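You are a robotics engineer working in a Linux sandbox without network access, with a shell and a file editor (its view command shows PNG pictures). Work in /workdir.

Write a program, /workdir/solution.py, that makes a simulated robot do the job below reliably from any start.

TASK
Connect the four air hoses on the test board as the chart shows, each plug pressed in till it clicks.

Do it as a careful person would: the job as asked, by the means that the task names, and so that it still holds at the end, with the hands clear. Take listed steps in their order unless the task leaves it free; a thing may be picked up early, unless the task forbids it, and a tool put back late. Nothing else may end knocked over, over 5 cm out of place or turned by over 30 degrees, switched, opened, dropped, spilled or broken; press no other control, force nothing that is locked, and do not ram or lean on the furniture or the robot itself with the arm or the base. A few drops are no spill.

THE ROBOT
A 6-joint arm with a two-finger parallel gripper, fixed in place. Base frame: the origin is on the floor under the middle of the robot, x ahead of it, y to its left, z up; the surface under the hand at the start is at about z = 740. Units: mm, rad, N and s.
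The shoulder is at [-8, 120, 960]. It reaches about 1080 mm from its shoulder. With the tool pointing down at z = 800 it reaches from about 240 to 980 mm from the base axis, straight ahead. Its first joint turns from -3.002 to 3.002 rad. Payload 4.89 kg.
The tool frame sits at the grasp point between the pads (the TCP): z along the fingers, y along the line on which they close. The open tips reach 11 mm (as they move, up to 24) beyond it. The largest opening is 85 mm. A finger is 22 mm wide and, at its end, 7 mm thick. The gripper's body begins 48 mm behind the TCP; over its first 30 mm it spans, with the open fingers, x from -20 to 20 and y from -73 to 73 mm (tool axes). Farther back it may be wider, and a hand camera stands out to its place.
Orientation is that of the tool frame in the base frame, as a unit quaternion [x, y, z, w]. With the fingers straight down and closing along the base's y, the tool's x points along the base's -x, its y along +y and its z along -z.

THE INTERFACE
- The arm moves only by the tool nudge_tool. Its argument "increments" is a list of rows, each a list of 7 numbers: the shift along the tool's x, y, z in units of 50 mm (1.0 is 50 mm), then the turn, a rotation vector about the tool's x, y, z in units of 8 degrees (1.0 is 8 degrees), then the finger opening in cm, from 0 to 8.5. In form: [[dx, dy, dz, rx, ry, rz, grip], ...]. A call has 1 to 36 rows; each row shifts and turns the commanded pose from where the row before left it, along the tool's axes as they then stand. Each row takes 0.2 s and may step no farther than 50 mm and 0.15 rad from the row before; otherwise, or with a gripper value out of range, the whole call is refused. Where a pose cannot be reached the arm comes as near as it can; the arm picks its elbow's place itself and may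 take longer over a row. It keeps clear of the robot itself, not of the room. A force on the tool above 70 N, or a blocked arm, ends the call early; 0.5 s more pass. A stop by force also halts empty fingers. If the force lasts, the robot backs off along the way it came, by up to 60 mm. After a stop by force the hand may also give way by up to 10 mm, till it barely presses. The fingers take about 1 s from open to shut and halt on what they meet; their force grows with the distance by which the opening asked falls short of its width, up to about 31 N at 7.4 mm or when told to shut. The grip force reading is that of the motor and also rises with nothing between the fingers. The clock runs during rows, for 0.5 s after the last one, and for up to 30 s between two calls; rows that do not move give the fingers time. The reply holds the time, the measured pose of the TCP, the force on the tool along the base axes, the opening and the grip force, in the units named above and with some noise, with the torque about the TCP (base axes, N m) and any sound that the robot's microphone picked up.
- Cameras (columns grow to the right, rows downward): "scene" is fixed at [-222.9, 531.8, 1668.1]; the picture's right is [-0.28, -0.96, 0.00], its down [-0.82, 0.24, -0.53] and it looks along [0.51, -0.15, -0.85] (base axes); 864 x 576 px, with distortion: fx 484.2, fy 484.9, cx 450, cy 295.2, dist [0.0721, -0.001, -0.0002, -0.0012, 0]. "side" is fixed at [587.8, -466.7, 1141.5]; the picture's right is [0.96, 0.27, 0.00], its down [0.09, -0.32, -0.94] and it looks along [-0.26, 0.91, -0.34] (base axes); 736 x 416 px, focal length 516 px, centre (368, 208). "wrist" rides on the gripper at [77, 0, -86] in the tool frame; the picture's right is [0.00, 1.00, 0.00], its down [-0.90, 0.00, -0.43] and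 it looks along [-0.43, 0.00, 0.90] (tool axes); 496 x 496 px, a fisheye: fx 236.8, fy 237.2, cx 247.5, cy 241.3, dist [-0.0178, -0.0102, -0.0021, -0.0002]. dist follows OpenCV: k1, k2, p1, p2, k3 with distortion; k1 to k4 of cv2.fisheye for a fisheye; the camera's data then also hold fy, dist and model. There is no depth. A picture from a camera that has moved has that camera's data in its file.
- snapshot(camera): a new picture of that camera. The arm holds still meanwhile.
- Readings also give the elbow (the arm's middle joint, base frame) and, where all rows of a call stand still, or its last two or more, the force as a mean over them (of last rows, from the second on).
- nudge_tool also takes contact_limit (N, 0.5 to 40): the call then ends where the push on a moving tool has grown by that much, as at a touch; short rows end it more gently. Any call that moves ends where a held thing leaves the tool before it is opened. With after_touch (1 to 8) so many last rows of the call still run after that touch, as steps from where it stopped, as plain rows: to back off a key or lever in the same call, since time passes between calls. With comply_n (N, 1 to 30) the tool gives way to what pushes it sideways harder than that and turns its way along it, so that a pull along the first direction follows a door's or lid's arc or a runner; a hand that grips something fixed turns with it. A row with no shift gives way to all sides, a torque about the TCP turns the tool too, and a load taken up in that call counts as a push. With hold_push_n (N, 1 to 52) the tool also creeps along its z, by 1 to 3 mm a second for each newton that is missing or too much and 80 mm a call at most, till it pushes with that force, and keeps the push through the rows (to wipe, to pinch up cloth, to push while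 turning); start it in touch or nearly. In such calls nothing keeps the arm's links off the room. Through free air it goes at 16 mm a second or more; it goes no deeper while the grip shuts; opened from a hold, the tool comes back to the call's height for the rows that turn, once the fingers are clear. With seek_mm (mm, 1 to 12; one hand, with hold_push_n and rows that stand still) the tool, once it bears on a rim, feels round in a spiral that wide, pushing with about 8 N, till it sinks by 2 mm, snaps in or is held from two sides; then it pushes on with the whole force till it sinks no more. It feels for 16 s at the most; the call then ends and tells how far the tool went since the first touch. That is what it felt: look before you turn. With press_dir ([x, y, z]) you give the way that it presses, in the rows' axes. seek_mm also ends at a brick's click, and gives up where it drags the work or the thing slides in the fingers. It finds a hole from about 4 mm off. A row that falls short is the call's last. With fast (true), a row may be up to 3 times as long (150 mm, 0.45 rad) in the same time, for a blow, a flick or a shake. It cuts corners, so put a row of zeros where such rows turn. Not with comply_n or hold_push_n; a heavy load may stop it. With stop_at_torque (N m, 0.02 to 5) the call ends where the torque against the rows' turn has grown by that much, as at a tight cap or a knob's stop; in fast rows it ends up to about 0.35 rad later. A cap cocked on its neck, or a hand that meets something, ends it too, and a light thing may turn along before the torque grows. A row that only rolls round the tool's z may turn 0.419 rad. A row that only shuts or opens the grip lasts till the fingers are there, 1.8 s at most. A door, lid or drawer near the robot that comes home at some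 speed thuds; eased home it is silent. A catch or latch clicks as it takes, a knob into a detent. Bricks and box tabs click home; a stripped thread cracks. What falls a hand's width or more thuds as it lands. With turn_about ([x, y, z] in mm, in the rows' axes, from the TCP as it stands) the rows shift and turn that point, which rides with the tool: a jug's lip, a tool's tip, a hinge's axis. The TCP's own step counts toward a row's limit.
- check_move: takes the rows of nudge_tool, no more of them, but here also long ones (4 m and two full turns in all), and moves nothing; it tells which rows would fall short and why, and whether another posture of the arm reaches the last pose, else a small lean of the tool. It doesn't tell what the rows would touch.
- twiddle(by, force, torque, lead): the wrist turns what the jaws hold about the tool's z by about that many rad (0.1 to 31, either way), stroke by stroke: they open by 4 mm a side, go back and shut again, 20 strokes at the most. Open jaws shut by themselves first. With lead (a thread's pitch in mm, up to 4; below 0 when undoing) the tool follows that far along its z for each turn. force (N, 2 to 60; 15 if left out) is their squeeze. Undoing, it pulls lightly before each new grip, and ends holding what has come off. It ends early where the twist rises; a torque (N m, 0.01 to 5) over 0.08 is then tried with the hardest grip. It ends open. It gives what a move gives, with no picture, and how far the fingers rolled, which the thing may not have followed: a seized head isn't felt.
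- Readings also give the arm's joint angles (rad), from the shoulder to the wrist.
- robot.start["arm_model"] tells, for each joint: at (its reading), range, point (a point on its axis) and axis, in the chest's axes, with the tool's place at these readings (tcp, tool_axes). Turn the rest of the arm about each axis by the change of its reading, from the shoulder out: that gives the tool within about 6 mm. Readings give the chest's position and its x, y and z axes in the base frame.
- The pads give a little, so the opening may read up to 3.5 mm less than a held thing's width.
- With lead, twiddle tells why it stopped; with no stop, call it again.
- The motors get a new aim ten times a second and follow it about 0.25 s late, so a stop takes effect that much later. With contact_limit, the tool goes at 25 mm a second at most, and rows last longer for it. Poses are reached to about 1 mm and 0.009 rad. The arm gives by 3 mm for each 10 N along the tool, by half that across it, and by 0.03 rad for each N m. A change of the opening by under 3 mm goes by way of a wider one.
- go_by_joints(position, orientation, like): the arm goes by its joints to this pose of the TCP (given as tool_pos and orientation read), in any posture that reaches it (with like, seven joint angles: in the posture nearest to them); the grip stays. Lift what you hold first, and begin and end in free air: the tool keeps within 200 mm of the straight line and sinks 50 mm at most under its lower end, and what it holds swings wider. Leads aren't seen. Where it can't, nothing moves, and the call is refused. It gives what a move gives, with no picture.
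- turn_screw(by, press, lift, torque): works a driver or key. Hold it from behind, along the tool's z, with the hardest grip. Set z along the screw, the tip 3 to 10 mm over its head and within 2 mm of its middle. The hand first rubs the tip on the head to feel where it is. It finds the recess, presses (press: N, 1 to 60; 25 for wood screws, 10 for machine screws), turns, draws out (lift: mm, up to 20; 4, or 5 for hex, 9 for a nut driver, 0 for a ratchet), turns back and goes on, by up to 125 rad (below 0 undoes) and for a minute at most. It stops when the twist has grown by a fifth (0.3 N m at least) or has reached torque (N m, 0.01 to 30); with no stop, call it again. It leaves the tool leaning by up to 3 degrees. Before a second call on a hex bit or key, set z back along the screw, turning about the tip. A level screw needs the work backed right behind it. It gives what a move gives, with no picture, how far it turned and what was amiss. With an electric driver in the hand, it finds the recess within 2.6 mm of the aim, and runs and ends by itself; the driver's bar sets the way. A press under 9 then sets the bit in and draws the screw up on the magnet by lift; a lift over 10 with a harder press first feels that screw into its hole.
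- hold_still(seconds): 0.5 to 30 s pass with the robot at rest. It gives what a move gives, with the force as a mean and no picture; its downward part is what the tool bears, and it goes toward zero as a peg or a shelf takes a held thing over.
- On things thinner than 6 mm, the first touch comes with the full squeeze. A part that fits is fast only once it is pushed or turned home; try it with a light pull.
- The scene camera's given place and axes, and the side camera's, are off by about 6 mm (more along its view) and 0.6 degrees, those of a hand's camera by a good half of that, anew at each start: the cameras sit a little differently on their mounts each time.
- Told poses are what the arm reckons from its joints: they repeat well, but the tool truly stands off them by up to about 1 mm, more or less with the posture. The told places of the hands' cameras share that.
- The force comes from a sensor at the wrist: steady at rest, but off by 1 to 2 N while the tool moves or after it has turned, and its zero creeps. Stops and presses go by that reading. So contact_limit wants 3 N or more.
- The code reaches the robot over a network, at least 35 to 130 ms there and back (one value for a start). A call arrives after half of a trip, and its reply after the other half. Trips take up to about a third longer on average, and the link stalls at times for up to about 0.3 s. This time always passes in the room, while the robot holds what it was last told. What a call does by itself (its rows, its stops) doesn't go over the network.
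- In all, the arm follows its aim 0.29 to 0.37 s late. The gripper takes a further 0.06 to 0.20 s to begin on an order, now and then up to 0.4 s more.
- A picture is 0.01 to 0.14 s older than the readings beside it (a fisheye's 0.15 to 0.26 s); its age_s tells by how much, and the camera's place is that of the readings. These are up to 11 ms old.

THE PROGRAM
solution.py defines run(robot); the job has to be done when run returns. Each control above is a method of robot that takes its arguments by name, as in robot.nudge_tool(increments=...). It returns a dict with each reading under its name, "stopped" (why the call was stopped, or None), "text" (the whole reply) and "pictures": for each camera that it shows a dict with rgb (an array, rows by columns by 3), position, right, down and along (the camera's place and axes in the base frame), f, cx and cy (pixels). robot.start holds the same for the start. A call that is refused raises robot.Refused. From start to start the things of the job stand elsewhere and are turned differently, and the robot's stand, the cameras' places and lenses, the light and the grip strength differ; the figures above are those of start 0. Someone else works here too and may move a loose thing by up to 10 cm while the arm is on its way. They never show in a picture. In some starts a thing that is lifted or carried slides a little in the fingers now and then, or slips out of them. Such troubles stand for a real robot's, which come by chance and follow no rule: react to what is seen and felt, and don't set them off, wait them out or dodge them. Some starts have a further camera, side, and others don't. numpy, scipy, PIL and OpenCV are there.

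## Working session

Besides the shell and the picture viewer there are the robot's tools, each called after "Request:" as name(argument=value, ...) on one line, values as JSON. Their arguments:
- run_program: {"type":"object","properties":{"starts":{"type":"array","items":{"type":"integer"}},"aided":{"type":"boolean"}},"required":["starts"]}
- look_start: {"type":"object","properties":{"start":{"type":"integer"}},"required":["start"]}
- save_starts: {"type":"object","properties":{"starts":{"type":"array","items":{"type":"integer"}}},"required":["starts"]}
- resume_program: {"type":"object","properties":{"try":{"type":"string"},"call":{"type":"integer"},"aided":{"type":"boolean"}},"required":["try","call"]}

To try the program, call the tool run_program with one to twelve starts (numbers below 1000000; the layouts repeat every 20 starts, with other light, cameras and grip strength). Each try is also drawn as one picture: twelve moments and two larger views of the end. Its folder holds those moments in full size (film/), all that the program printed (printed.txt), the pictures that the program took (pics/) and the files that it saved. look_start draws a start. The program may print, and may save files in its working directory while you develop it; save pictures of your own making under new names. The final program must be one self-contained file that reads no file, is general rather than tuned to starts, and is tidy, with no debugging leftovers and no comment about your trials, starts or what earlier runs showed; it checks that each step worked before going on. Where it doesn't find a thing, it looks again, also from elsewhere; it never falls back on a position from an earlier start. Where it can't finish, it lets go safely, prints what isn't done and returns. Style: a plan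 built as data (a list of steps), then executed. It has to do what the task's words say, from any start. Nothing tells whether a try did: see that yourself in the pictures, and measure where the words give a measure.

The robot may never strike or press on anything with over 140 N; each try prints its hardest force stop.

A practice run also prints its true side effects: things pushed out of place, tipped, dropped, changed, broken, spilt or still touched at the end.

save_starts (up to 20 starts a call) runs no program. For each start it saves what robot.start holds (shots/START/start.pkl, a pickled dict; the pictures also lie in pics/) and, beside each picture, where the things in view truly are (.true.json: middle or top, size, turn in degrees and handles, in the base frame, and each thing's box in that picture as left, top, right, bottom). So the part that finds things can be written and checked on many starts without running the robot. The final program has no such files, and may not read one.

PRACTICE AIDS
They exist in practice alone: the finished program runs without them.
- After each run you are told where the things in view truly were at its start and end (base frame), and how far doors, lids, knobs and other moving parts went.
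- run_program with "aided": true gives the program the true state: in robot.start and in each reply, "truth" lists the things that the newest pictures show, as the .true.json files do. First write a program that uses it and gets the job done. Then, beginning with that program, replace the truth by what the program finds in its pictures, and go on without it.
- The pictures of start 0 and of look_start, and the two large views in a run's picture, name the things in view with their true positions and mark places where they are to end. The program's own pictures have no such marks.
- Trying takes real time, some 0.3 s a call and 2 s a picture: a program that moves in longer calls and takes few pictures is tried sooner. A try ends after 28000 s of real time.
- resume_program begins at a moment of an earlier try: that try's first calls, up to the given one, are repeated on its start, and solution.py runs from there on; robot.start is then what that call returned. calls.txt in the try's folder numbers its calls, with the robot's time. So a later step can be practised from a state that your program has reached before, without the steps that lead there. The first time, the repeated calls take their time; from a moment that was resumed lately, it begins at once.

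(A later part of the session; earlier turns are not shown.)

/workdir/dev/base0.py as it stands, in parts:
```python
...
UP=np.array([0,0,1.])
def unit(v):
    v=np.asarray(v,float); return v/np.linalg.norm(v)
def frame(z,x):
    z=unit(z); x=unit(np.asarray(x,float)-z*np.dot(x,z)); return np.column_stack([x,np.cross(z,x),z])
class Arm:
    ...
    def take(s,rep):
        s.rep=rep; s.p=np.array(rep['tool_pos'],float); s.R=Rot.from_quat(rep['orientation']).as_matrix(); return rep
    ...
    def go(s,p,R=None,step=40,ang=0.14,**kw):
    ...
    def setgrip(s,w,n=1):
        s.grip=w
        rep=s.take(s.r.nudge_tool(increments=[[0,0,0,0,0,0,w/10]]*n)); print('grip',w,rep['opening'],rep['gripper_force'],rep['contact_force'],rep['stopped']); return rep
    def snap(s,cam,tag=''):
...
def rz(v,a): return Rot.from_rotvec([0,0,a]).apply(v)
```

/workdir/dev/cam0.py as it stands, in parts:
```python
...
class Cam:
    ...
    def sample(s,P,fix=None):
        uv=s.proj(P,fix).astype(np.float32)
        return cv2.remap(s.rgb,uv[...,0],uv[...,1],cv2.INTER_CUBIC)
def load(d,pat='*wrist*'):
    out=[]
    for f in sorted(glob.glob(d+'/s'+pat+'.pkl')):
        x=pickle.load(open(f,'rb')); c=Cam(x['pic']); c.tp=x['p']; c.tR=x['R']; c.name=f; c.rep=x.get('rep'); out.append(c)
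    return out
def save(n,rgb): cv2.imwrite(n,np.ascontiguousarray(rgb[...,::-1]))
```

View /workdir/v/a.png

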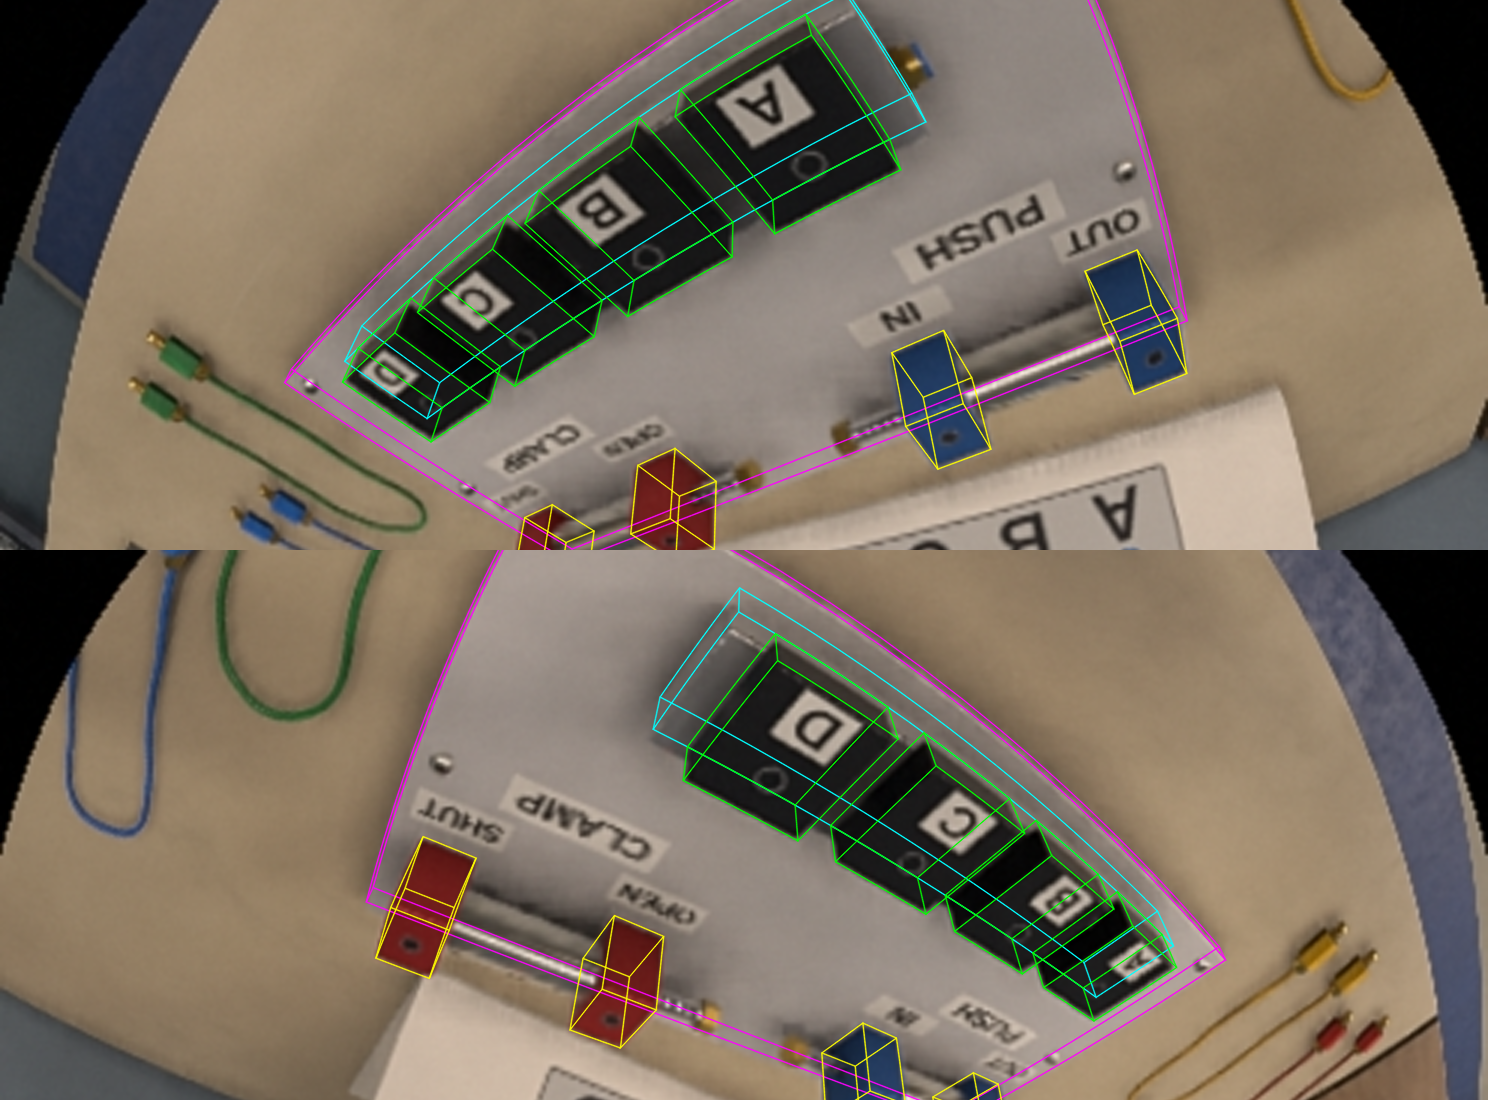

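```bash
cd /workdir; cat > dev/m5.py <<'EOF'
import sys; sys.path.insert(0,'dev')
from cam0 import *
C=load('runs/004_start0')
o,u,v,fix=pickle.load(open('dev/b0.pkl','rb'))
P0=np.array([464.,62,747]); n=-v
S=10
ims=[]
for i in (13,14):
    c=C[i]; d=P0-c.p; w=np.cross(n,d); w/=np.linalg.norm(w)
    a,b=np.meshgrid(np.arange(-35,35,1/S),np.arange(-15,15,1/S))
    im=c.sample(P0+a[...,None]*n+b[...,None]*w,fix).copy()
    for x in range(-35,35,5): im[:12 if x else 40,(x+35)*S]=255
    for x in range(-15,15,5): im[(x+15)*S,:12 if x else 40]=255
    ims.append(im)
top=np.hstack(ims)
ims=[]
G=load('runs/004_start0','*side_g*')
S=3
for c in (G[0],G[1],G[3]):
    # plane through the TCP, facing the camera
    ax=c.tR[:,0] if abs(c.tR[:,0]@c.R[:,2])<0.7 else c.tR[:,1]
    a,b=np.meshgrid(np.arange(-110,110,1/2.12),np.arange(-220,40,1/2.12))
    im=c.sample(c.tp+a[...,None]*ax+b[...,None]*c.tR[:,2]).copy()
    im=(255*(im/255.)**0.6).astype('uint8')
    for x in range(-100,101,20): im[::4,int((x+110)*2.12)]=(255,0,0) if x else (0,255,0)
    for x in range(-200,40,20): im[int((x+220)*2.12),::4]=(255,0,0) if x else (0,255,0)
    ims.append(im)
bot=np.hstack(ims)[:,:1400]
save('v/a.png',np.vstack([top,bot]))
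EOF
python3 dev/m5.py
```

```text
(no output)
```

View /workdir/v/a.png

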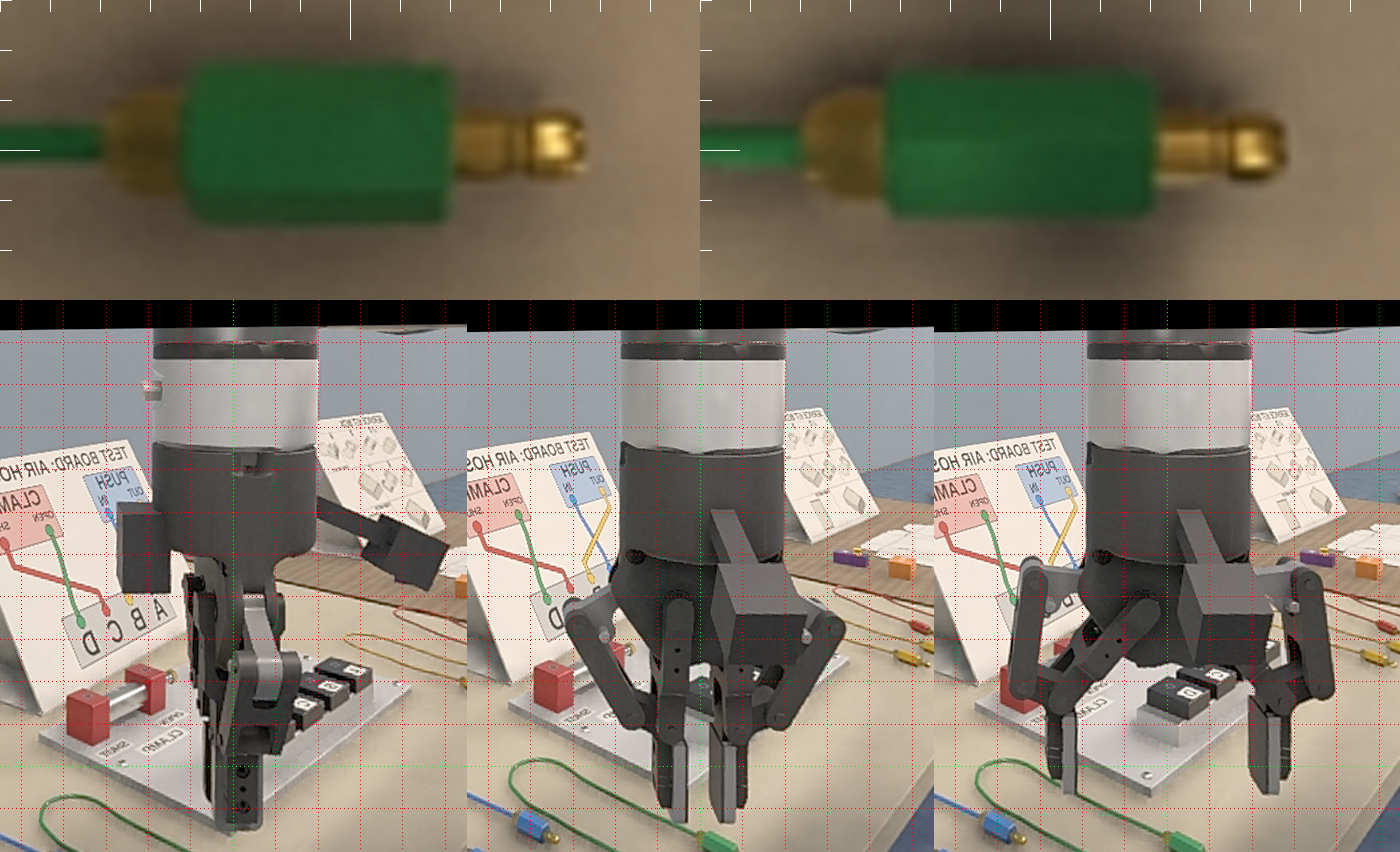

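```bash
cd /workdir; cat > dev/e3.py <<'EOF'
O=np.array([324.87,354.65,740.]); yaw=np.radians(-44.98); U=rz([1,0,0],yaw); V=rz([0,1,0],yaw)
PORT=dict(A=(-90,0),B=(-30,0),C=(30,0),D=(90,0),OUT=(-170,142),IN=(-75,142),OPEN=(75,142),SHUT=(170,142))
def port(n): return O+PORT[n][0]*U+PORT[n][1]*V+53*UP
def tool_for(n,down,a):
    down=unit(down-n*(down@n))
    return frame(np.cos(a)*down+np.sin(a)*n,np.cos(a)*n-np.sin(a)*down)
def pick(a,c,n,al):
    R=tool_for(n,-UP,al)
    nt=np.array([np.cos(al),0,np.sin(al)]); dt=np.array([-np.sin(al),0,np.cos(al)])
    depth=11*np.sin(al)+24*np.cos(al)-6
    lead=11*np.cos(al)+24*np.sin(al)
    g=dt*depth+nt*(lead+2-13)
    p=c-R@g
    a.grip=36
    a.go(p+UP*150,R); a.go(p+UP*40,R); a.snap('wrist','pre'); a.go(p+UP*1,R,step=15); a.go(p,R); a.snap('wrist','at')
    a.setgrip(0); a.take(a.r.hold_still(seconds=0.5)); print(a.rep['text']); a.snap('wrist','shut')
    return g,nt
def insert(a,g,nt,al,name,h):
    R=tool_for(-UP,h,al)
    tip=g+26.5*nt
    p=port(name)-R@tip
    a.go(p+UP*70,R,step=25); a.snap('side','over');a.snap('wrist','over')
    a.go(p+UP*12,R,step=20); a.snap('wrist','near')
    a.go(p+UP*3,R,step=20); a.snap('wrist','near')
    for k in range(12):
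        rep=a.go(p-UP*(2*k),R); print('   depth',-(a.p-p)[2],np.round(R.T@rep['contact_force'],1),[ (k,v) for k,v in rep.items() if 'sound' in k or 'hear' in k])
        if 'click' in rep['text']: print(rep['text'])
        if rep['contact_force'][2]>35: break
    a.snap('wrist','in');a.snap('side','in')
    a.go(p-UP*13.5,R)
    a.go(p-UP*10,R)
    a.go(p-UP*13.5,R)
    a.setgrip(36)
    a.go(a.p-R[:,2]*60,R); a.go(a.p+UP*120,R)
    a.snap('side','done');a.snap('scene','done');a.snap('wrist','done')
def run(robot):
    a=Arm(robot)
    a.go(a.p-V*100)
    al=np.radians(50)
    n=-V; c=np.array([422,104,747.])-3*n
    g,nt=pick(a,c,n,al)
    a.go(a.p+UP*120,step=20); a.snap('side','lift'); a.snap('wrist','lift')
    a.go(a.p+UP*40+V*30,tool_for(-UP,V,al),step=20); a.snap('side','turn'); a.snap('wrist','turn')
    insert(a,g,nt,al,'OPEN',V)
EOF
cat dev/base0.py dev/e3.py > solution.py
```

```text
(no output)
```

Request:
run_program(starts=[0], aided=true)

```text
start 0: the program ran to its end; ended at 53 s after 55 calls; force stops 0; side effects: none; picture: runs/005_start0/film.png
truly, at the start (base frame, mm): blue air hose middle [681.0, 184.0, 743.0]; blue plug middle [571.0, 129.0, 747.0], turned -49.0 degrees; blue plug middle [610.0, 83.0, 747.0], turned -49.0 degrees; yellow air hose middle [109.0, 581.0, 743.0]; yellow plug middle [22.0, 494.0, 747.0], turned -31.0 degrees; yellow plug middle [73.0, 463.0, 747.0], turned -31.0 degrees; red air hose middle [3.0, 692.0, 743.0]; red plug middle [-59.0, 585.0, 747.0], turned -16.0 degrees; red plug middle [-1.0, 569.0, 747.0], turned -16.0 degrees; green air hose middle [527.0, 168.0, 743.0]; green plug middle [422.0, 104.0, 747.0], turned -45.0 degrees; green plug middle [464.0, 62.0, 747.0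], turned -45.0 degrees; hose chart middle [541.0, 622.0, 873.0], turned -53.0 degrees
truly, at the end (base frame, mm): blue air hose middle [681.0, 184.0, 743.0]; blue plug middle [571.0, 129.0, 747.0], turned -49.0 degrees; blue plug middle [610.0, 83.0, 747.0], turned -49.0 degrees; yellow air hose middle [109.0, 581.0, 743.0]; yellow plug middle [22.0, 494.0, 747.0], turned -31.0 degrees; yellow plug middle [73.0, 463.0, 747.0], turned -31.0 degrees; red air hose middle [3.0, 692.0, 743.0]; red plug middle [-59.0, 585.0, 747.0], turned -16.0 degrees; red plug middle [-1.0, 569.0, 747.0], turned -16.0 degrees; green air hose middle [553.0, 360.0, 790.0]; green plug middle [479.0, 401.0, 803.0], turned -45.0 degrees; green plug middle [512.0, 201.0, 747.0], turned -23.0 degrees; hose chart middle [541.0, 622.0, 873.0], turned -53.0 degrees
6.0 None clock 33.3 dt 1.5 dR 0.0032 None
   depth 0.05573034140741129 [-2.7 -0.7 -3.9] []
go [465.7 389.5 832. ] -> [466.0, 388.8, 831.9] F [-0.5, -0.1, 5.1] open 16.0 None clock 34.2 dt 1.5 dR 0.0032 None
   depth 2.0557303414074113 [-3.   0.3 -4.2] []
go [465.7 389.5 830. ] -> [465.7, 388.7, 830.9] F [0.3, -3.7, 6.9] open 16.0 None clock 35.2 dt 1.4 dR 0.0100 None
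   depth 3.0557303414074113 [-2.6 -2.8 -6.8] []
go [465.7 389.5 828. ] -> [465.9, 389.2, 828.8] F [1.9, -6.3, 8.9] open 16.0 None clock 36.1 dt 1.7 dR 0.0028 None
   depth 5.155730341407434 [-3.3 -5.8 -8.8] []
go [465.7 389.5 826. ] -> [466.0, 388.9, 826.4] F [0.5, -4.5, 10.4] open 16.0 None clock 37.0 dt 1.7 dR 0.0066 None
   depth 7.555730341407411 [-4.5 -3.5 -9.8] []
go [465.7 389.5 824. ] -> [466.1, 389.5, 825.5] F [2.3, -6.4, 13.5] open 16.0 None clock 38.0 dt 1.7 dR 0.0093 None
   depth 8.455730341407389 [ -6.5  -6.2 -12.2] []
go [465.7 389.5 822. ] -> [466.0, 389.3, 824.2] F [2.4, -5.4, 18.2] open 16.0 None clock 38.9 dt 2.6 dR 0.0106 None
   depth 9.755730341407343 [-10.1  -5.5 -15.3] []
go [465.7 389.5 820. ] -> [465.8, 389.2, 820.6] F [4.5, -6.3, 20.3] open 16.0 None clock 39.9 dt 1.7 dR 0.0048 None
   depth 13.355730341407366 [-12.1  -7.6 -16.4] [('heard', 'snap')]
go [465.7 389.5 818. ] -> [465.7, 389.2, 820.4] F [3.5, -8.7, 24.3] open 16.0 None clock 40.8 dt 1.5 dR 0.0084 None
   depth 13.555730341407411 [-12.8  -8.6 -21. ] []
go [465.7 389.5 816. ] -> [466.0, 389.1, 817.5] F [3.0, -9.6, 30.4] open 16.3 None clock 41.7 dt 1.7 dR 0.0076 None
   depth 16.45573034140739 [-16.   -8.9 -26.3] []
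go [465.7 389.5 814. ] -> [465.9, 389.1, 817.4] F [4.7, -9.8, 38.1] open 16.0 None clock 42.7 dt 1.4 dR 0.0096 None
   depth 16.55573034140741 [-21.7 -10.3 -31.5] []
snap 12 wrist in dt 3.9
snap 13 side in dt 1.1
go [465.7 389.5 820.5] -> [466.0, 389.3, 817.6] F [6.1, -9.2, 31.5] open 16.0 None clock 45.1 dt 1.6 dR 0.0067 None
go [465.7 389.5 824. ] -> [465.9, 389.5, 817.7] F [6.3, -8.7, 15.0] open 16.0 None clock 46.1 dt 1.4 dR 0.0140 None
go [465.7 389.5 820.5] -> [466.0, 389.2, 817.7] F [7.6, -9.4, 8.6] open 16.3 None clock 47.0 dt 1.8 dR 0.0085 None
grip 36 35.7 0.1 [0.2, -0.5, 4.8] None
go [438.7 361.8 863.7] -> [436.4, 364.9, 861.4] F [-0.2, -0.2, 4.1] open 36.0 None clock 50.0 dt 1.0 dR 0.0182 None
go [436.4 364.9 981.4] -> [436.3, 364.0, 981.9] F [-0.3, -0.3, 4.0] open 35.7 None clock 51.4 dt 1.9 dR 0.0087 None
snap 14 side done dt 1.0
snap 15 scene done dt 1.7
snap 16 wrist done dt 1.9
```

```bash
cd /workdir; cat runs/005_start0/printed.txt | cut -c1-200 | head -48; cat > dev/mont.py <<'EOF'
import sys,glob,pickle,cv2,numpy as np
# mont.py rundir out cols size pattern...
d,out,cols,h=sys.argv[1],sys.argv[2],int(sys.argv[3]),int(sys.argv[4])
ims=[]
for pat in sys.argv[5:]:
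    for f in sorted(glob.glob(d+'/'+pat)):
        im=pickle.load(open(f,'rb'))['pic']['rgb'][...,::-1] if f.endswith('pkl') else cv2.imread(f)
        im=cv2.resize(np.ascontiguousarray(im),None,fx=h/im.shape[0],fy=h/im.shape[0],interpolation=cv2.INTER_AREA if h<im.shape[0] else cv2.INTER_CUBIC)
        cv2.putText(im,f.split('/')[-1][:-4],(3,14),0,0.5,(0,255,255),1); ims.append(im)
w=max(i.shape[1] for i in ims)
ims=[np.pad(i,((0,h-i.shape[0]),(0,w-i.shape[1]),(0,0))) for i in ims]
while len(ims)%cols: ims.append(ims[0]*0)
cv2.imwrite(out,np.vstack([np.hstack(ims[i:i+cols]) for i in range(0,len(ims),cols)]))
EOF
python3 dev/mont.py runs/005_start0 v/a.png 2 416 's*side*'; python3 dev/mont.py runs/005_start0 v/b.png 3 496 's00[23]_wrist*' s007* s01[012]_wrist*
```

```text
go [ 409.3  322.3 1029.5] -> [409.2, 322.5, 1029.3] F [0.1, -0.3, 0.1] open 85.3 None clock 1.3 dt 1.0 dR 0.0045 None
go [434.3 116.3 914.9] -> [433.8, 115.3, 915.9] F [-0.9, 2.2, -0.3] open 36.0 None clock 3.8 dt 1.8 dR 0.0052 None
go [434.3 116.3 804.9] -> [434.4, 116.2, 804.2] F [-0.9, 1.9, 0.2] open 36.0 None clock 5.2 dt 1.0 dR 0.0081 None
['stopped', 'text', 'taken', 'truth', 'pictures']
snap 1 wrist pre dt 5.2
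go [434.3 116.3 765.9] -> [434.8, 115.9, 765.4] F [-1.5, 1.8, -0.6] open 36.0 None clock 7.9 dt 1.1 dR 0.0093 None
go [434.3 116.3 764.9] -> [434.1, 116.5, 765.5] F [-0.9, 2.2, 0.1] open 36.0 None clock 8.8 dt 0.8 dR 0.0057 None
snap 2 wrist at dt 2.9
grip 0 16.0 30.7 [-0.8, 2.0, 0.1] None
clock: 12.9
tool_pos: [434.1, 116.4, 765.4]
orientation: [-0.349, 0.836, -0.162, -0.392]
contact_force: [-1.0, 1.8, -0.4]
mean force: [-0.95, 1.76, -0.18]
wrist_torque: [-0.3, -0.1, 0.19]
opening: 16.0
gripper_force: 30.5
joint angles: [0.216, 0.614, 0.0, 1.895, 1.717, 2.0, -0.393]
elbow: [296.9, 59.0, 1307.0]
chest position: [-0.0, -0.1, 959.9]
chest axes: [[1.0, 0.0, 0.0], [0.0, 1.0, 0.0], [0.0, 0.0, 1.0]]
snap 3 wrist shut dt 3.2
go [434.1 116.4 885.4] -> [433.8, 116.4, 885.9] F [-0.5, 2.6, -0.8] open 16.0 None clock 16.2 dt 3.8 dR 0.0000 None
snap 4 side lift dt 3.0
snap 5 wrist lift dt 3.3
go [454.9 137.6 925.8] -> [455.3, 137.1, 926.2] F [-0.2, -0.3, 3.9] open 16.0 None clock 21.3 dt 6.0 dR 0.0022 None
snap 6 side turn dt 2.7
snap 7 wrist turn dt 4.3
go [465.7 389.5 904. ] -> [464.4, 389.6, 904.1] F [0.2, -0.6, 4.1] open 16.0 None clock 25.8 dt 5.8 dR 0.0039 None
snap 8 side over dt 1.4
snap 9 wrist over dt 3.7
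go [465.7 389.5 846. ] -> [465.4, 389.9, 846.4] F [-0.3, -0.1, 4.2] open 16.0 None clock 28.7 dt 2.4 dR 0.0019 None
snap 10 wrist near dt 2.9
go [465.7 389.5 837. ] -> [466.0, 388.6, 837.2] F [-0.3, -0.5, 4.7] open 16.0 None clock 31.0 dt 1.6 dR 0.0032 None
snap 11 wrist near dt 3.2
go [465.7 389.5 834. ] -> [465.7, 390.3, 833.9] F [0.2, -0.8, 4.7] open 16.0 None clock 33.3 dt 1.5 dR 0.0032 None
   depth 0.05573034140741129 [-2.7 -0.7 -3.9] []
go [465.7 389.5 832. ] -> [466.0, 388.8, 831.9] F [-0.5, -0.1, 5.1] open 16.0 None clock 34.2 dt 1.5 dR 0.0032 None
   depth 2.0557303414074113 [-3.   0.3 -4.2] []
go [465.7 389.5 830. ] -> [465.7, 388.7, 830.9] F [0.3, -3.7, 6.9] open 16.0 None clock 35.2 dt 1.4 dR 0.0100 None
   depth 3.0557303414074113 [-2.6 -2.8 -6.8] []
go [465.7 389.5 828. ] -> [465.9, 389.2, 828.8] F [1.9, -6.3, 8.9] open 16.0 None clock 36.1 dt 1.7 dR 0.0028 None
   depth 5.155730341407434 [-3.3 -5.8 -8.8] []
go [465.7 389.5 826. ] -> [466.0, 388.9, 826.4] F [0.5, -4.5, 10.4] open 16.0 None clock 37.0 dt 1.7 dR 0.0066 None
   depth 7.555730341407411 [-4.5 -3.5 -9.8] []
go [465.7 389.5 824. ] -> [466.1, 389.5, 825.5] F [2.3, -6.4, 13.5] open 16.0 None clock 38.0 dt 1.7 dR 0.0093 None
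   depth 8.455730341407389 [ -6.5  -6.2 -12.2] []
go [465.7 389.5 822. ] -> [466.0, 389.3, 824.2] F [2.4, -5.4, 18.2] open 16.0 None clock 38.9 dt 2.6 dR 0.0106 None
```

View /workdir/v/a.png

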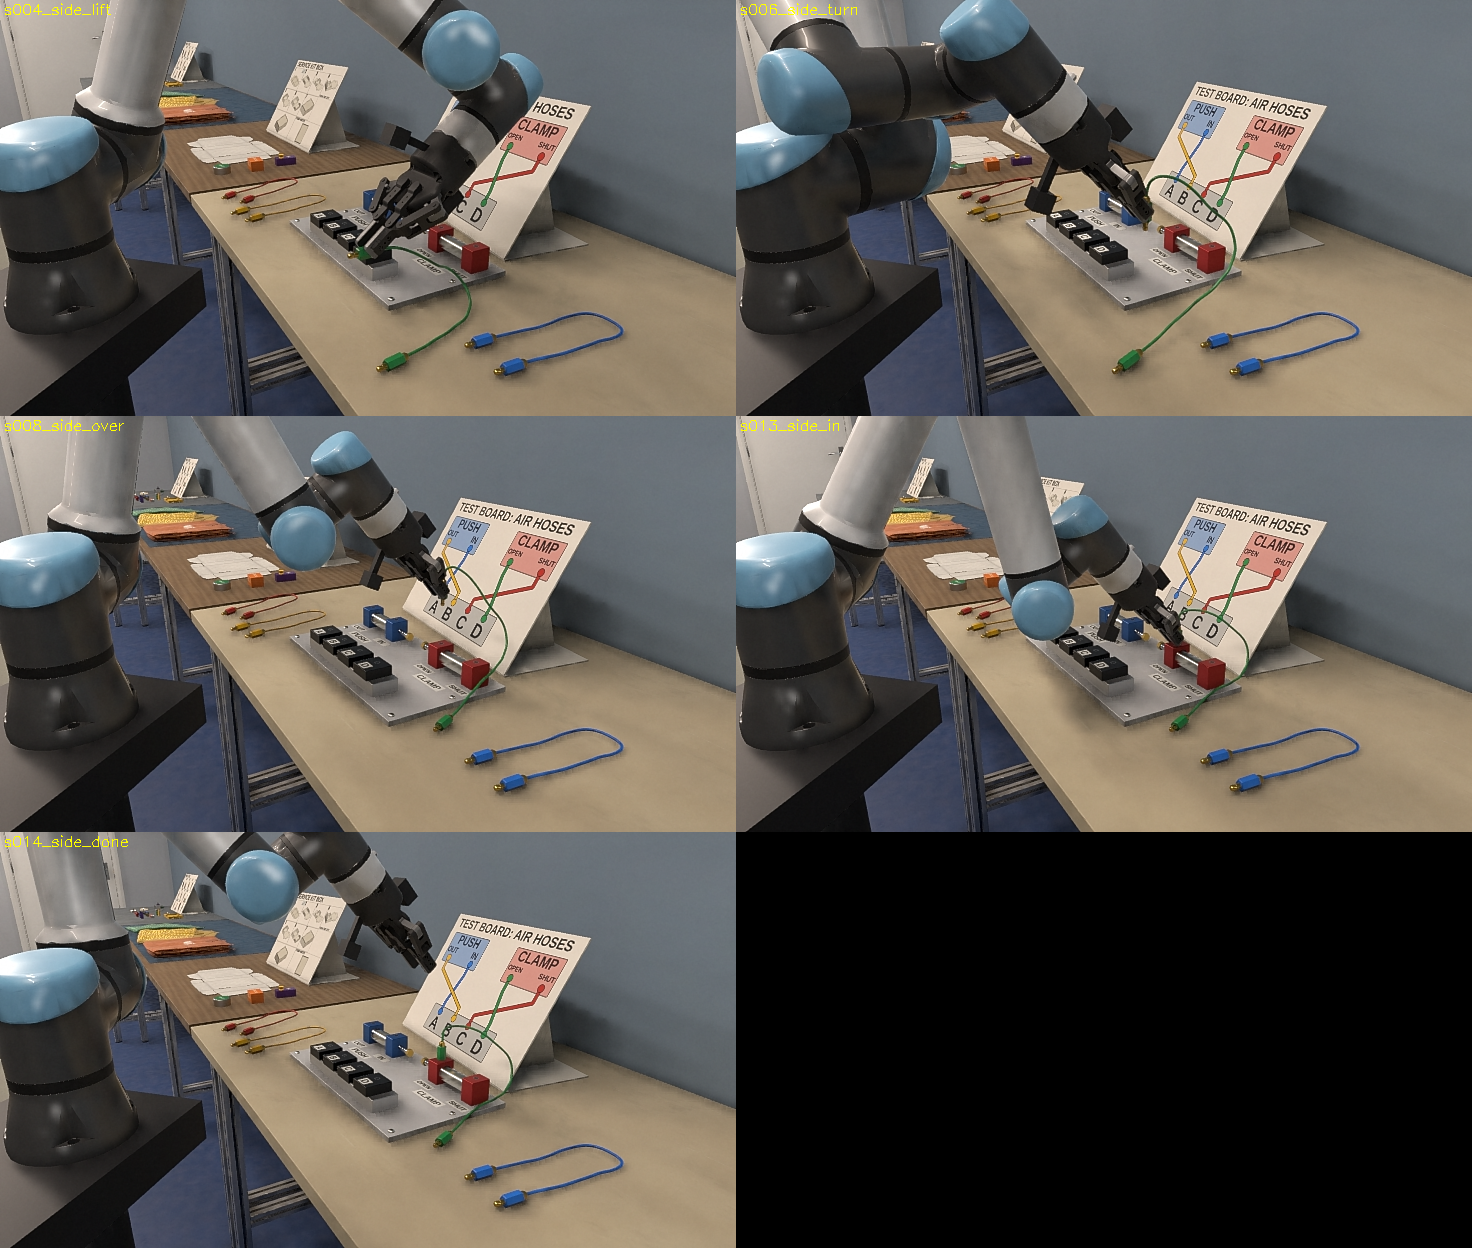

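View /workdir/v/b.png

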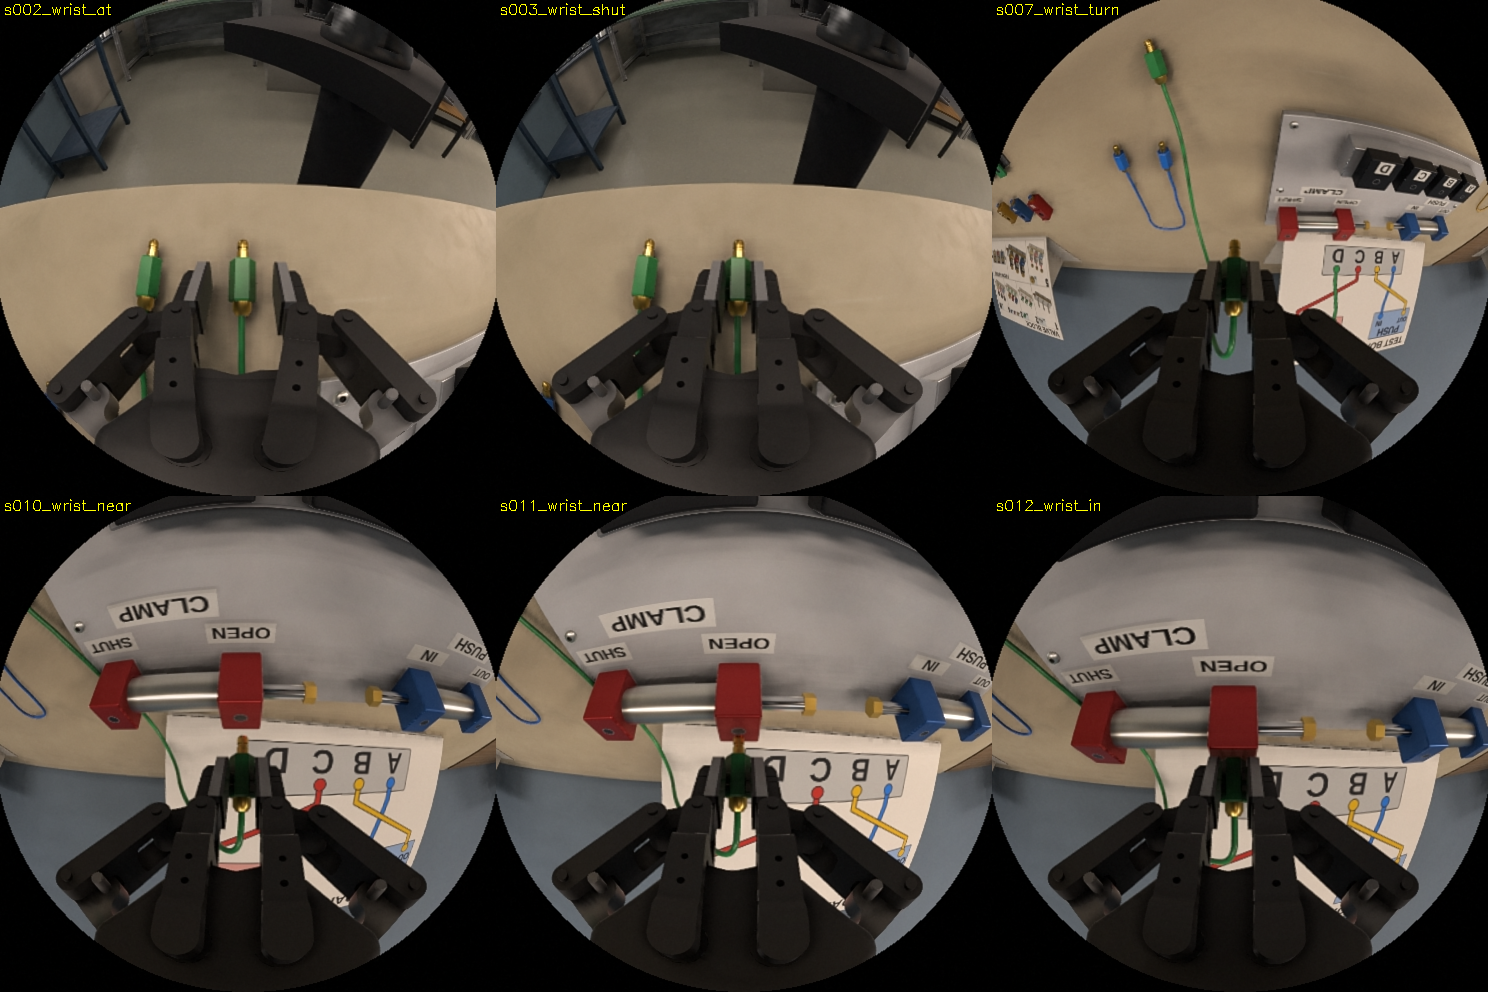

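```bash
cd /workdir; which gcc cc g++ clang; cat > dev/m6.py <<'EOF'
import sys,json,time; sys.path.insert(0,'dev')
from cam0 import *
def maps(rgb):
    f=rgb.astype(np.float32)+4
    r,g,b=f[...,0],f[...,1],f[...,2]
    red=np.clip((r/np.maximum(g,b)-1.7)/0.6,0,1)
    blue=np.clip((b/r-1.4)/0.5,0,1)*np.clip((b/g-1.05)/0.15,0,1)
    return red,blue,f.mean(2)
def find(cam,step=3.):
    xs=np.arange(-900,1100,step); ys=np.arange(-1000,1000,step)
    X,Y=np.meshgrid(xs,ys); P=np.stack([X,Y,X*0+793],-1)
    q=(P-cam.p)@cam.R; ok=q[...,2]>0.3*np.linalg.norm(q,axis=-1)
    im=cam.sample(P)*ok[...,None]
    red,blue,grey=maps(im)
    lg=np.log(grey)
    bl=lambda m,s: cv2.GaussianBlur(m,(0,0),s/step)
    red,blue=bl(red,6),bl(blue,6); lg=bl(lg,3)
    best=(-1,)
    def at(m,p,c,s):
        dx,dy=(c*p[0]-s*p[1])/step,(s*p[0]+c*p[1])/step
        return cv2.warpAffine(m,np.array([[1,0,dx],[0,1,dy]]),m.shape[::-1],flags=cv2.INTER_NEAREST|cv2.WARP_INVERSE_MAP)
    for yaw in np.radians(np.arange(-180,180,2.)):
        c,s=np.cos(yaw),np.sin(yaw)
        a=sum(at(blue,(u,142),c,s) for u in(-170,-75))+sum(at(red,(u,142),c,s) for u in(170,75))
        if a.max()<2: continue
        v=sum(np.clip(at(lg,(u,-23.5),c,s)-np.maximum(at(lg,(u-12,3),c,s),at(lg,(u+12,3),c,s)),-0.5,1.2) for u in(-90,-30,30,90))
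        t=a+v
        k=np.unravel_index(t.argmax(),t.shape)
        if t[k]>best[0]: best=(float(t[k]),float(a[k]),X[k],Y[k],np.degrees(yaw))
    return best
out={}
for i in range(20):
    s=pickle.load(open(f'shots/{i}/start.pkl','rb')); t=time.time()
    r={n:find(Cam(p)) for n,p in s['pictures'].items()}
    print(i,{n:[round(float(x),1) for x in v] for n,v in r.items()},round(time.time()-t,1),s['chest position'])
    b=r['scene']; out[i]=b
    for c in s['pictures']:
        for t in json.load(open(f'shots/{i}/pics/000_{c}.true.json'))['things']:
            if t['name']=='hose chart' and c=='scene':
                d=Rot.from_rotvec([0,0,-np.radians(b[4])]).apply(np.array(t['centre'])-[b[2],b[3],0]); print('   chart',np.round(d),t['yaw']-b[4])
pickle.dump(out,open('dev/boards.pkl','wb'))
EOF
python3 dev/m6.py
```

```text
0 {'scene': [8.6, 3.8, 309.0, 347.0, -44.0], 'wrist': [6.1, 2.9, 330.0, 356.0, -46.0], 'side': [8.3, 3.7, 327.0, 356.0, -48.0]} 1.4 [-0.0, -0.1, 959.9]
   chart [-24. 359. 873.] -9.0
1 {'scene': [8.4, 3.7, 318.0, 284.0, -46.0], 'wrist': [8.6, 3.9, 315.0, 284.0, -44.0], 'side': [8.6, 3.8, 279.0, 272.0, -42.0]} 1.2 [0.0, -0.2, 959.8]
2 {'scene': [8.4, 3.6, 399.0, 347.0, -46.0], 'wrist': [8.4, 3.6, 387.0, 350.0, -46.0], 'side': [8.5, 3.7, 396.0, 350.0, -46.0]} 1.2 [-0.1, 0.1, 960.1]
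3 {'scene': [7.0, 3.2, 387.0, 377.0, -48.0], 'wrist': [8.2, 3.6, 384.0, 350.0, -46.0], 'side': [8.5, 3.7, 387.0, 365.0, -44.0]} 1.2 [-0.1, -0.1, 959.8]
   chart [119. 340. 873.] -4.999999999999993
4 {'scene': [8.5, 3.7, 357.0, 470.0, -42.0], 'wrist': [8.3, 3.7, 357.0, 455.0, -48.0], 'side': [8.5, 3.8, 291.0, 467.0, -44.0]} 1.2 [-0.0, -0.1, 959.9]
5 {'scene': [8.4, 3.6, 402.0, 284.0, -46.0], 'wrist': [8.6, 3.8, 384.0, 278.0, -44.0], 'side': [8.6, 3.8, 342.0, 269.0, -44.0]} 1.3 [-0.0, 0.0, 960.0]
6 {'scene': [8.7, 3.9, 483.0, 347.0, -44.0], 'wrist': [8.5, 3.7, 459.0, 350.0, -46.0], 'side': [8.6, 3.8, 453.0, 302.0, -46.0]} 1.3 [-0.1, -0.0, 960.1]
7 {'scene': [8.6, 3.8, 345.0, 491.0, -44.0], 'wrist': [8.7, 3.9, 393.0, 488.0, -44.0], 'side': [8.6, 3.8, 393.0, 497.0, -46.0]} 1.3 [-0.1, 0.0, 959.9]
8 {'scene': [8.6, 3.8, 432.0, 347.0, -42.0], 'wrist': [8.5, 3.7, 468.0, 344.0, -46.0], 'side': [8.6, 3.8, 441.0, 293.0, -50.0]} 1.4 [-0.2, 0.0, 960.0]
9 {'scene': [8.4, 3.8, 330.0, 425.0, -42.0], 'wrist': [7.9, 3.1, 321.0, 422.0, -44.0], 'side': [8.6, 3.8, 309.0, 386.0, -46.0]} 1.7 [-0.1, 0.1, 960.0]
10 {'scene': [8.6, 3.8, 402.0, 275.0, -42.0], 'wrist': [8.2, 3.5, 390.0, 278.0, -46.0], 'side': [8.6, 3.8, 396.0, 272.0, -46.0]} 1.4 [0.0, -0.1, 960.2]
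   chart [132. 335. 873.] -18.0
11 {'scene': [8.3, 3.5, 507.0, 404.0, -42.0], 'wrist': [8.6, 3.8, 504.0, 377.0, -44.0], 'side': [8.2, 3.6, 495.0, 389.0, -42.0]} 1.5 [-0.0, -0.1, 960.0]
12 {'scene': [8.5, 3.7, 381.0, 299.0, -46.0], 'wrist': [8.2, 3.4, 396.0, 356.0, -48.0], 'side': [8.7, 3.9, 363.0, 353.0, -44.0]} 1.4 [0.1, -0.1, 959.9]
13 {'scene': [8.6, 3.8, 324.0, 341.0, -44.0], 'wrist': [6.9, 3.3, 324.0, 356.0, -42.0], 'side': [8.7, 3.9, 318.0, 350.0, -46.0]} 1.5 [-0.1, -0.1, 960.1]
   chart [ 18. 390. 873.] 2.0
14 {'scene': [8.6, 3.8, 303.0, 305.0, -44.0], 'wrist': [6.3, 3.2, 366.0, 317.0, -44.0], 'side': [8.4, 3.6, 360.0, 251.0, -46.0]} 1.5 [-0.0, -0.0, 960.1]
   chart [101. 367. 873.] 1.0
15 {'scene': [8.5, 3.7, 357.0, 386.0, -46.0], 'wrist': [8.7, 3.9, 351.0, 383.0, -44.0], 'side': [8.6, 3.8, 366.0, 383.0, -42.0]} 1.4 [-0.0, -0.0, 960.0]
16 {'scene': [8.5, 3.7, 255.0, 275.0, -46.0], 'wrist': [8.5, 3.7, 240.0, 347.0, -46.0], 'side': [8.6, 3.8, 207.0, 347.0, -44.0]} 1.4 [-0.1, 0.0, 960.0]
   chart [-110.  387.  873.] -9.0
17 {'scene': [8.4, 3.8, 426.0, 383.0, -48.0], 'wrist': [8.3, 3.5, 426.0, 380.0, -44.0], 'side': [8.6, 3.8, 369.0, 380.0, -44.0]} 1.2 [-0.0, -0.0, 959.9]
18 {'scene': [7.2, 3.4, 393.0, 365.0, -48.0], 'wrist': [4.8, 0.0, 507.0, 485.0, 60.0], 'side': [8.6, 3.8, 342.0, 353.0, -44.0]} 1.4 [-0.0, -0.1, 960.0]
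19 {'scene': [8.7, 3.9, 444.0, 434.0, -48.0], 'wrist': [8.2, 3.4, 423.0, 383.0, -44.0], 'side': [8.6, 3.8, 378.0, 374.0, -42.0]} 1.2 [-0.0, 0.0, 960.1]which: no gcc in (/usr/local/sbin:/usr/local/bin:/usr/sbin:/usr/bin:/sbin:/bin)
which: no cc in (/usr/local/sbin:/usr/local/bin:/usr/sbin:/usr/bin:/sbin:/bin)
which: no g++ in (/usr/local/sbin:/usr/local/bin:/usr/sbin:/usr/bin:/sbin:/bin)
which: no clang in (/usr/local/sbin:/usr/local/bin:/usr/sbin:/usr/bin:/sbin:/bin)
```

```bash
cd /workdir; python3 - <<'EOF'
s=open('dev/m6.py').read()
s=s.replace("np.maximum(at(lg,(u-12,3),c,s),at(lg,(u+12,3),c,s))","np.maximum(np.maximum(at(lg,(u-17,-20),c,s),at(lg,(u+17,-20),c,s)),at(lg,(u,0),c,s))").replace("lg=bl(lg,3)","lg=np.log(bl(grey,2.5))")
open('dev/m6.py','w').write(s)
EOF
python3 dev/m6.py
```

```text
0 {'scene': [8.4, 3.7, 315.0, 347.0, -44.0], 'wrist': [4.8, 3.0, 321.0, 347.0, -46.0], 'side': [7.7, 3.6, 321.0, 356.0, -46.0]} 1.2 [-0.0, -0.1, 959.9]
   chart [-28. 355. 873.] -9.0
1 {'scene': [8.4, 3.7, 315.0, 284.0, -46.0], 'wrist': [7.8, 3.7, 321.0, 281.0, -42.0], 'side': [7.6, 3.3, 324.0, 290.0, -42.0]} 1.2 [0.0, -0.2, 959.8]
2 {'scene': [8.3, 3.6, 396.0, 350.0, -46.0], 'wrist': [6.8, 3.0, 393.0, 347.0, -44.0], 'side': [8.4, 3.7, 393.0, 350.0, -46.0]} 1.2 [-0.1, 0.1, 960.1]
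3 {'scene': [6.3, 3.3, 384.0, 377.0, -50.0], 'wrist': [7.5, 3.3, 393.0, 356.0, -46.0], 'side': [7.3, 3.5, 393.0, 362.0, -42.0]} 1.3 [-0.1, -0.1, 959.8]
   chart [109. 346. 873.] -3.0
4 {'scene': [8.0, 3.4, 363.0, 476.0, -44.0], 'wrist': [7.9, 3.5, 363.0, 452.0, -46.0], 'side': [6.3, 3.3, 315.0, 458.0, -44.0]} 1.2 [-0.0, -0.1, 959.9]
5 {'scene': [8.3, 3.8, 402.0, 281.0, -46.0], 'wrist': [8.5, 3.8, 387.0, 278.0, -44.0], 'side': [7.1, 2.9, 399.0, 281.0, -40.0]} 1.4 [-0.0, 0.0, 960.0]
6 {'scene': [8.4, 3.7, 492.0, 350.0, -44.0], 'wrist': [8.0, 3.4, 462.0, 350.0, -44.0], 'side': [7.2, 2.9, 459.0, 341.0, -46.0]} 1.4 [-0.1, -0.0, 960.1]
7 {'scene': [7.5, 3.6, 384.0, 494.0, -42.0], 'wrist': [8.2, 3.9, 396.0, 488.0, -44.0], 'side': [7.7, 3.6, 390.0, 500.0, -46.0]} 1.3 [-0.1, 0.0, 959.9]
8 {'scene': [7.0, 2.9, 480.0, 362.0, -38.0], 'wrist': [7.9, 3.7, 465.0, 344.0, -46.0], 'side': [6.3, 2.2, 468.0, 344.0, -48.0]} 1.5 [-0.2, 0.0, 960.0]
9 {'scene': [7.4, 3.5, 333.0, 422.0, -40.0], 'wrist': [7.4, 3.1, 321.0, 422.0, -44.0], 'side': [8.0, 3.5, 324.0, 422.0, -46.0]} 1.5 [-0.1, 0.1, 960.0]
10 {'scene': [8.3, 3.8, 399.0, 275.0, -44.0], 'wrist': [6.7, 3.1, 402.0, 290.0, -46.0], 'side': [8.5, 3.8, 393.0, 275.0, -46.0]} 1.3 [0.0, -0.1, 960.2]
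   chart [122. 342. 873.] -16.0
11 {'scene': [7.9, 3.5, 504.0, 401.0, -44.0], 'wrist': [8.3, 3.8, 504.0, 380.0, -46.0], 'side': [6.6, 3.0, 495.0, 380.0, -44.0]} 1.5 [-0.0, -0.1, 960.0]
12 {'scene': [8.0, 3.3, 405.0, 341.0, -46.0], 'wrist': [7.7, 3.2, 396.0, 353.0, -46.0], 'side': [8.3, 3.8, 396.0, 347.0, -42.0]} 1.4 [0.1, -0.1, 959.9]
13 {'scene': [8.5, 3.8, 327.0, 338.0, -44.0], 'wrist': [6.2, 3.4, 318.0, 356.0, -44.0], 'side': [8.1, 3.7, 315.0, 353.0, -46.0]} 1.4 [-0.1, -0.1, 960.1]
   chart [ 14. 390. 873.] 2.0
14 {'scene': [7.1, 3.0, 360.0, 317.0, -40.0], 'wrist': [5.3, 3.3, 354.0, 311.0, -46.0], 'side': [6.2, 3.3, 351.0, 275.0, -46.0]} 1.5 [-0.0, -0.0, 960.1]
   chart [ 91. 314. 873.] -3.0
15 {'scene': [8.4, 3.7, 357.0, 386.0, -46.0], 'wrist': [8.6, 3.9, 354.0, 383.0, -44.0], 'side': [8.1, 3.5, 372.0, 386.0, -44.0]} 1.3 [-0.0, -0.0, 960.0]
16 {'scene': [6.5, 3.9, 252.0, 293.0, -46.0], 'wrist': [8.2, 3.5, 246.0, 347.0, -46.0], 'side': [7.5, 3.3, 258.0, 356.0, -40.0]} 1.5 [-0.1, 0.0, 960.0]
   chart [-95. 377. 873.] -9.0
17 {'scene': [8.0, 3.5, 426.0, 383.0, -46.0], 'wrist': [7.4, 3.4, 426.0, 383.0, -44.0], 'side': [7.8, 3.4, 411.0, 389.0, -44.0]} 1.3 [-0.0, -0.0, 959.9]
18 {'scene': [6.6, 3.2, 393.0, 368.0, -50.0], 'wrist': [4.8, 0.0, 819.0, 776.0, 48.0], 'side': [7.6, 3.1, 396.0, 353.0, -44.0]} 1.8 [-0.0, -0.1, 960.0]
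19 {'scene': [8.5, 3.7, 450.0, 440.0, -46.0], 'wrist': [7.7, 2.9, 423.0, 389.0, -44.0], 'side': [6.9, 3.1, 426.0, 389.0, -42.0]} 1.5 [-0.0, 0.0, 960.1]
```

```bash
cd /workdir; cat > dev/e4.py <<'EOF'
def run(robot):
    a=Arm(robot)
    P,R=a.p.copy(),a.R.copy()
    def go(p,Q,extra=0,**kw):
        nonlocal P,R
        a.p,a.R=P,R
        rows=a.rows([(np.array(p,float),Q)])+[[0,0,0,0,0,0,a.grip/10]]*extra
        rep=a.take(robot.nudge_tool(increments=rows,**kw)); P,R=np.array(p,float),Q
        print(len(rows),'err',np.round(a.p-P,1),np.round(Rot.from_matrix(a.R@R.T).as_rotvec(),3),rep['contact_force'],rep['stopped'],rep['clock'])
        return rep
    def hold(t=0.5):
        rep=a.take(robot.hold_still(seconds=t)); print('   hold',np.round(a.p-P,1),np.round(Rot.from_matrix(a.R@R.T).as_rotvec(),3),rep['contact_force'],rep['clock'])
    R0=R.copy()
    go([400,200,1030],R0); hold(); hold()
    for k in range(3):
        go([400,100,1030],R0); go([400,200,1030],R0)
    for k in range(3): go([400,200,1030],R0)
    for k in range(6): go([400+0.3*k,200,1030],R0)
    for k in range(4): go([402,200,1030-5*k],R0)
    R1=Rot.from_rotvec([0.3,0.4,0.5]).as_matrix()@R0
    go([500,0,900],R1); hold(); go([500,0,900],R1); go([500,0,900],R1,extra=2)
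    a.grip=15
    go([520,-40,800],R0); go([520,-40,775],R0)
    rep=go([520,-40,750],R0,contact_limit=4); print(rep['text']); hold()
    rep=a.take(robot.nudge_tool(increments=[[0,0,0,0,0,0,1.5]])); print(rep['text'])
    rep=a.take(robot.nudge_tool(increments=[[0,0,-0.2,0,0,0,1.5]])); print(rep['text'])
    rep=a.take(robot.nudge_tool(increments=[[0,0,0.1,0,0,0,1.5]]*3,contact_limit=12)); print(rep['text'])
    rep=a.take(robot.nudge_tool(increments=[[0,0,0,0,0,0,1.5]])); print(rep['text'])
    rep=a.take(robot.nudge_tool(increments=[[0,0,-0.2,0,0,0,1.5]])); print(rep['text'])
    rep=a.take(robot.nudge_tool(increments=[[0,0,-0.9,0,0,0,1.5]]*3)); print(rep['tool_pos'])
    rep=a.take(robot.nudge_tool(increments=[[0,0.9,0,0,0,0,1.5]]*2,contact_limit=10)); print(rep['tool_pos'],rep['clock'])
    rep=a.take(robot.nudge_tool(increments=[[0,0,0,0,0.9,0,1.5]]*4,contact_limit=10)); print(rep['tool_pos'],rep['clock'])
    print(robot.check_move(increments=[[0,0,0,0,0,0,2],[1,0,0,0,0,0,2]])['text'])
    print(robot.snapshot(camera='wrist')['text'])
EOF
cat dev/base0.py dev/e4.py > solution.py
```

```text
(no output)
```

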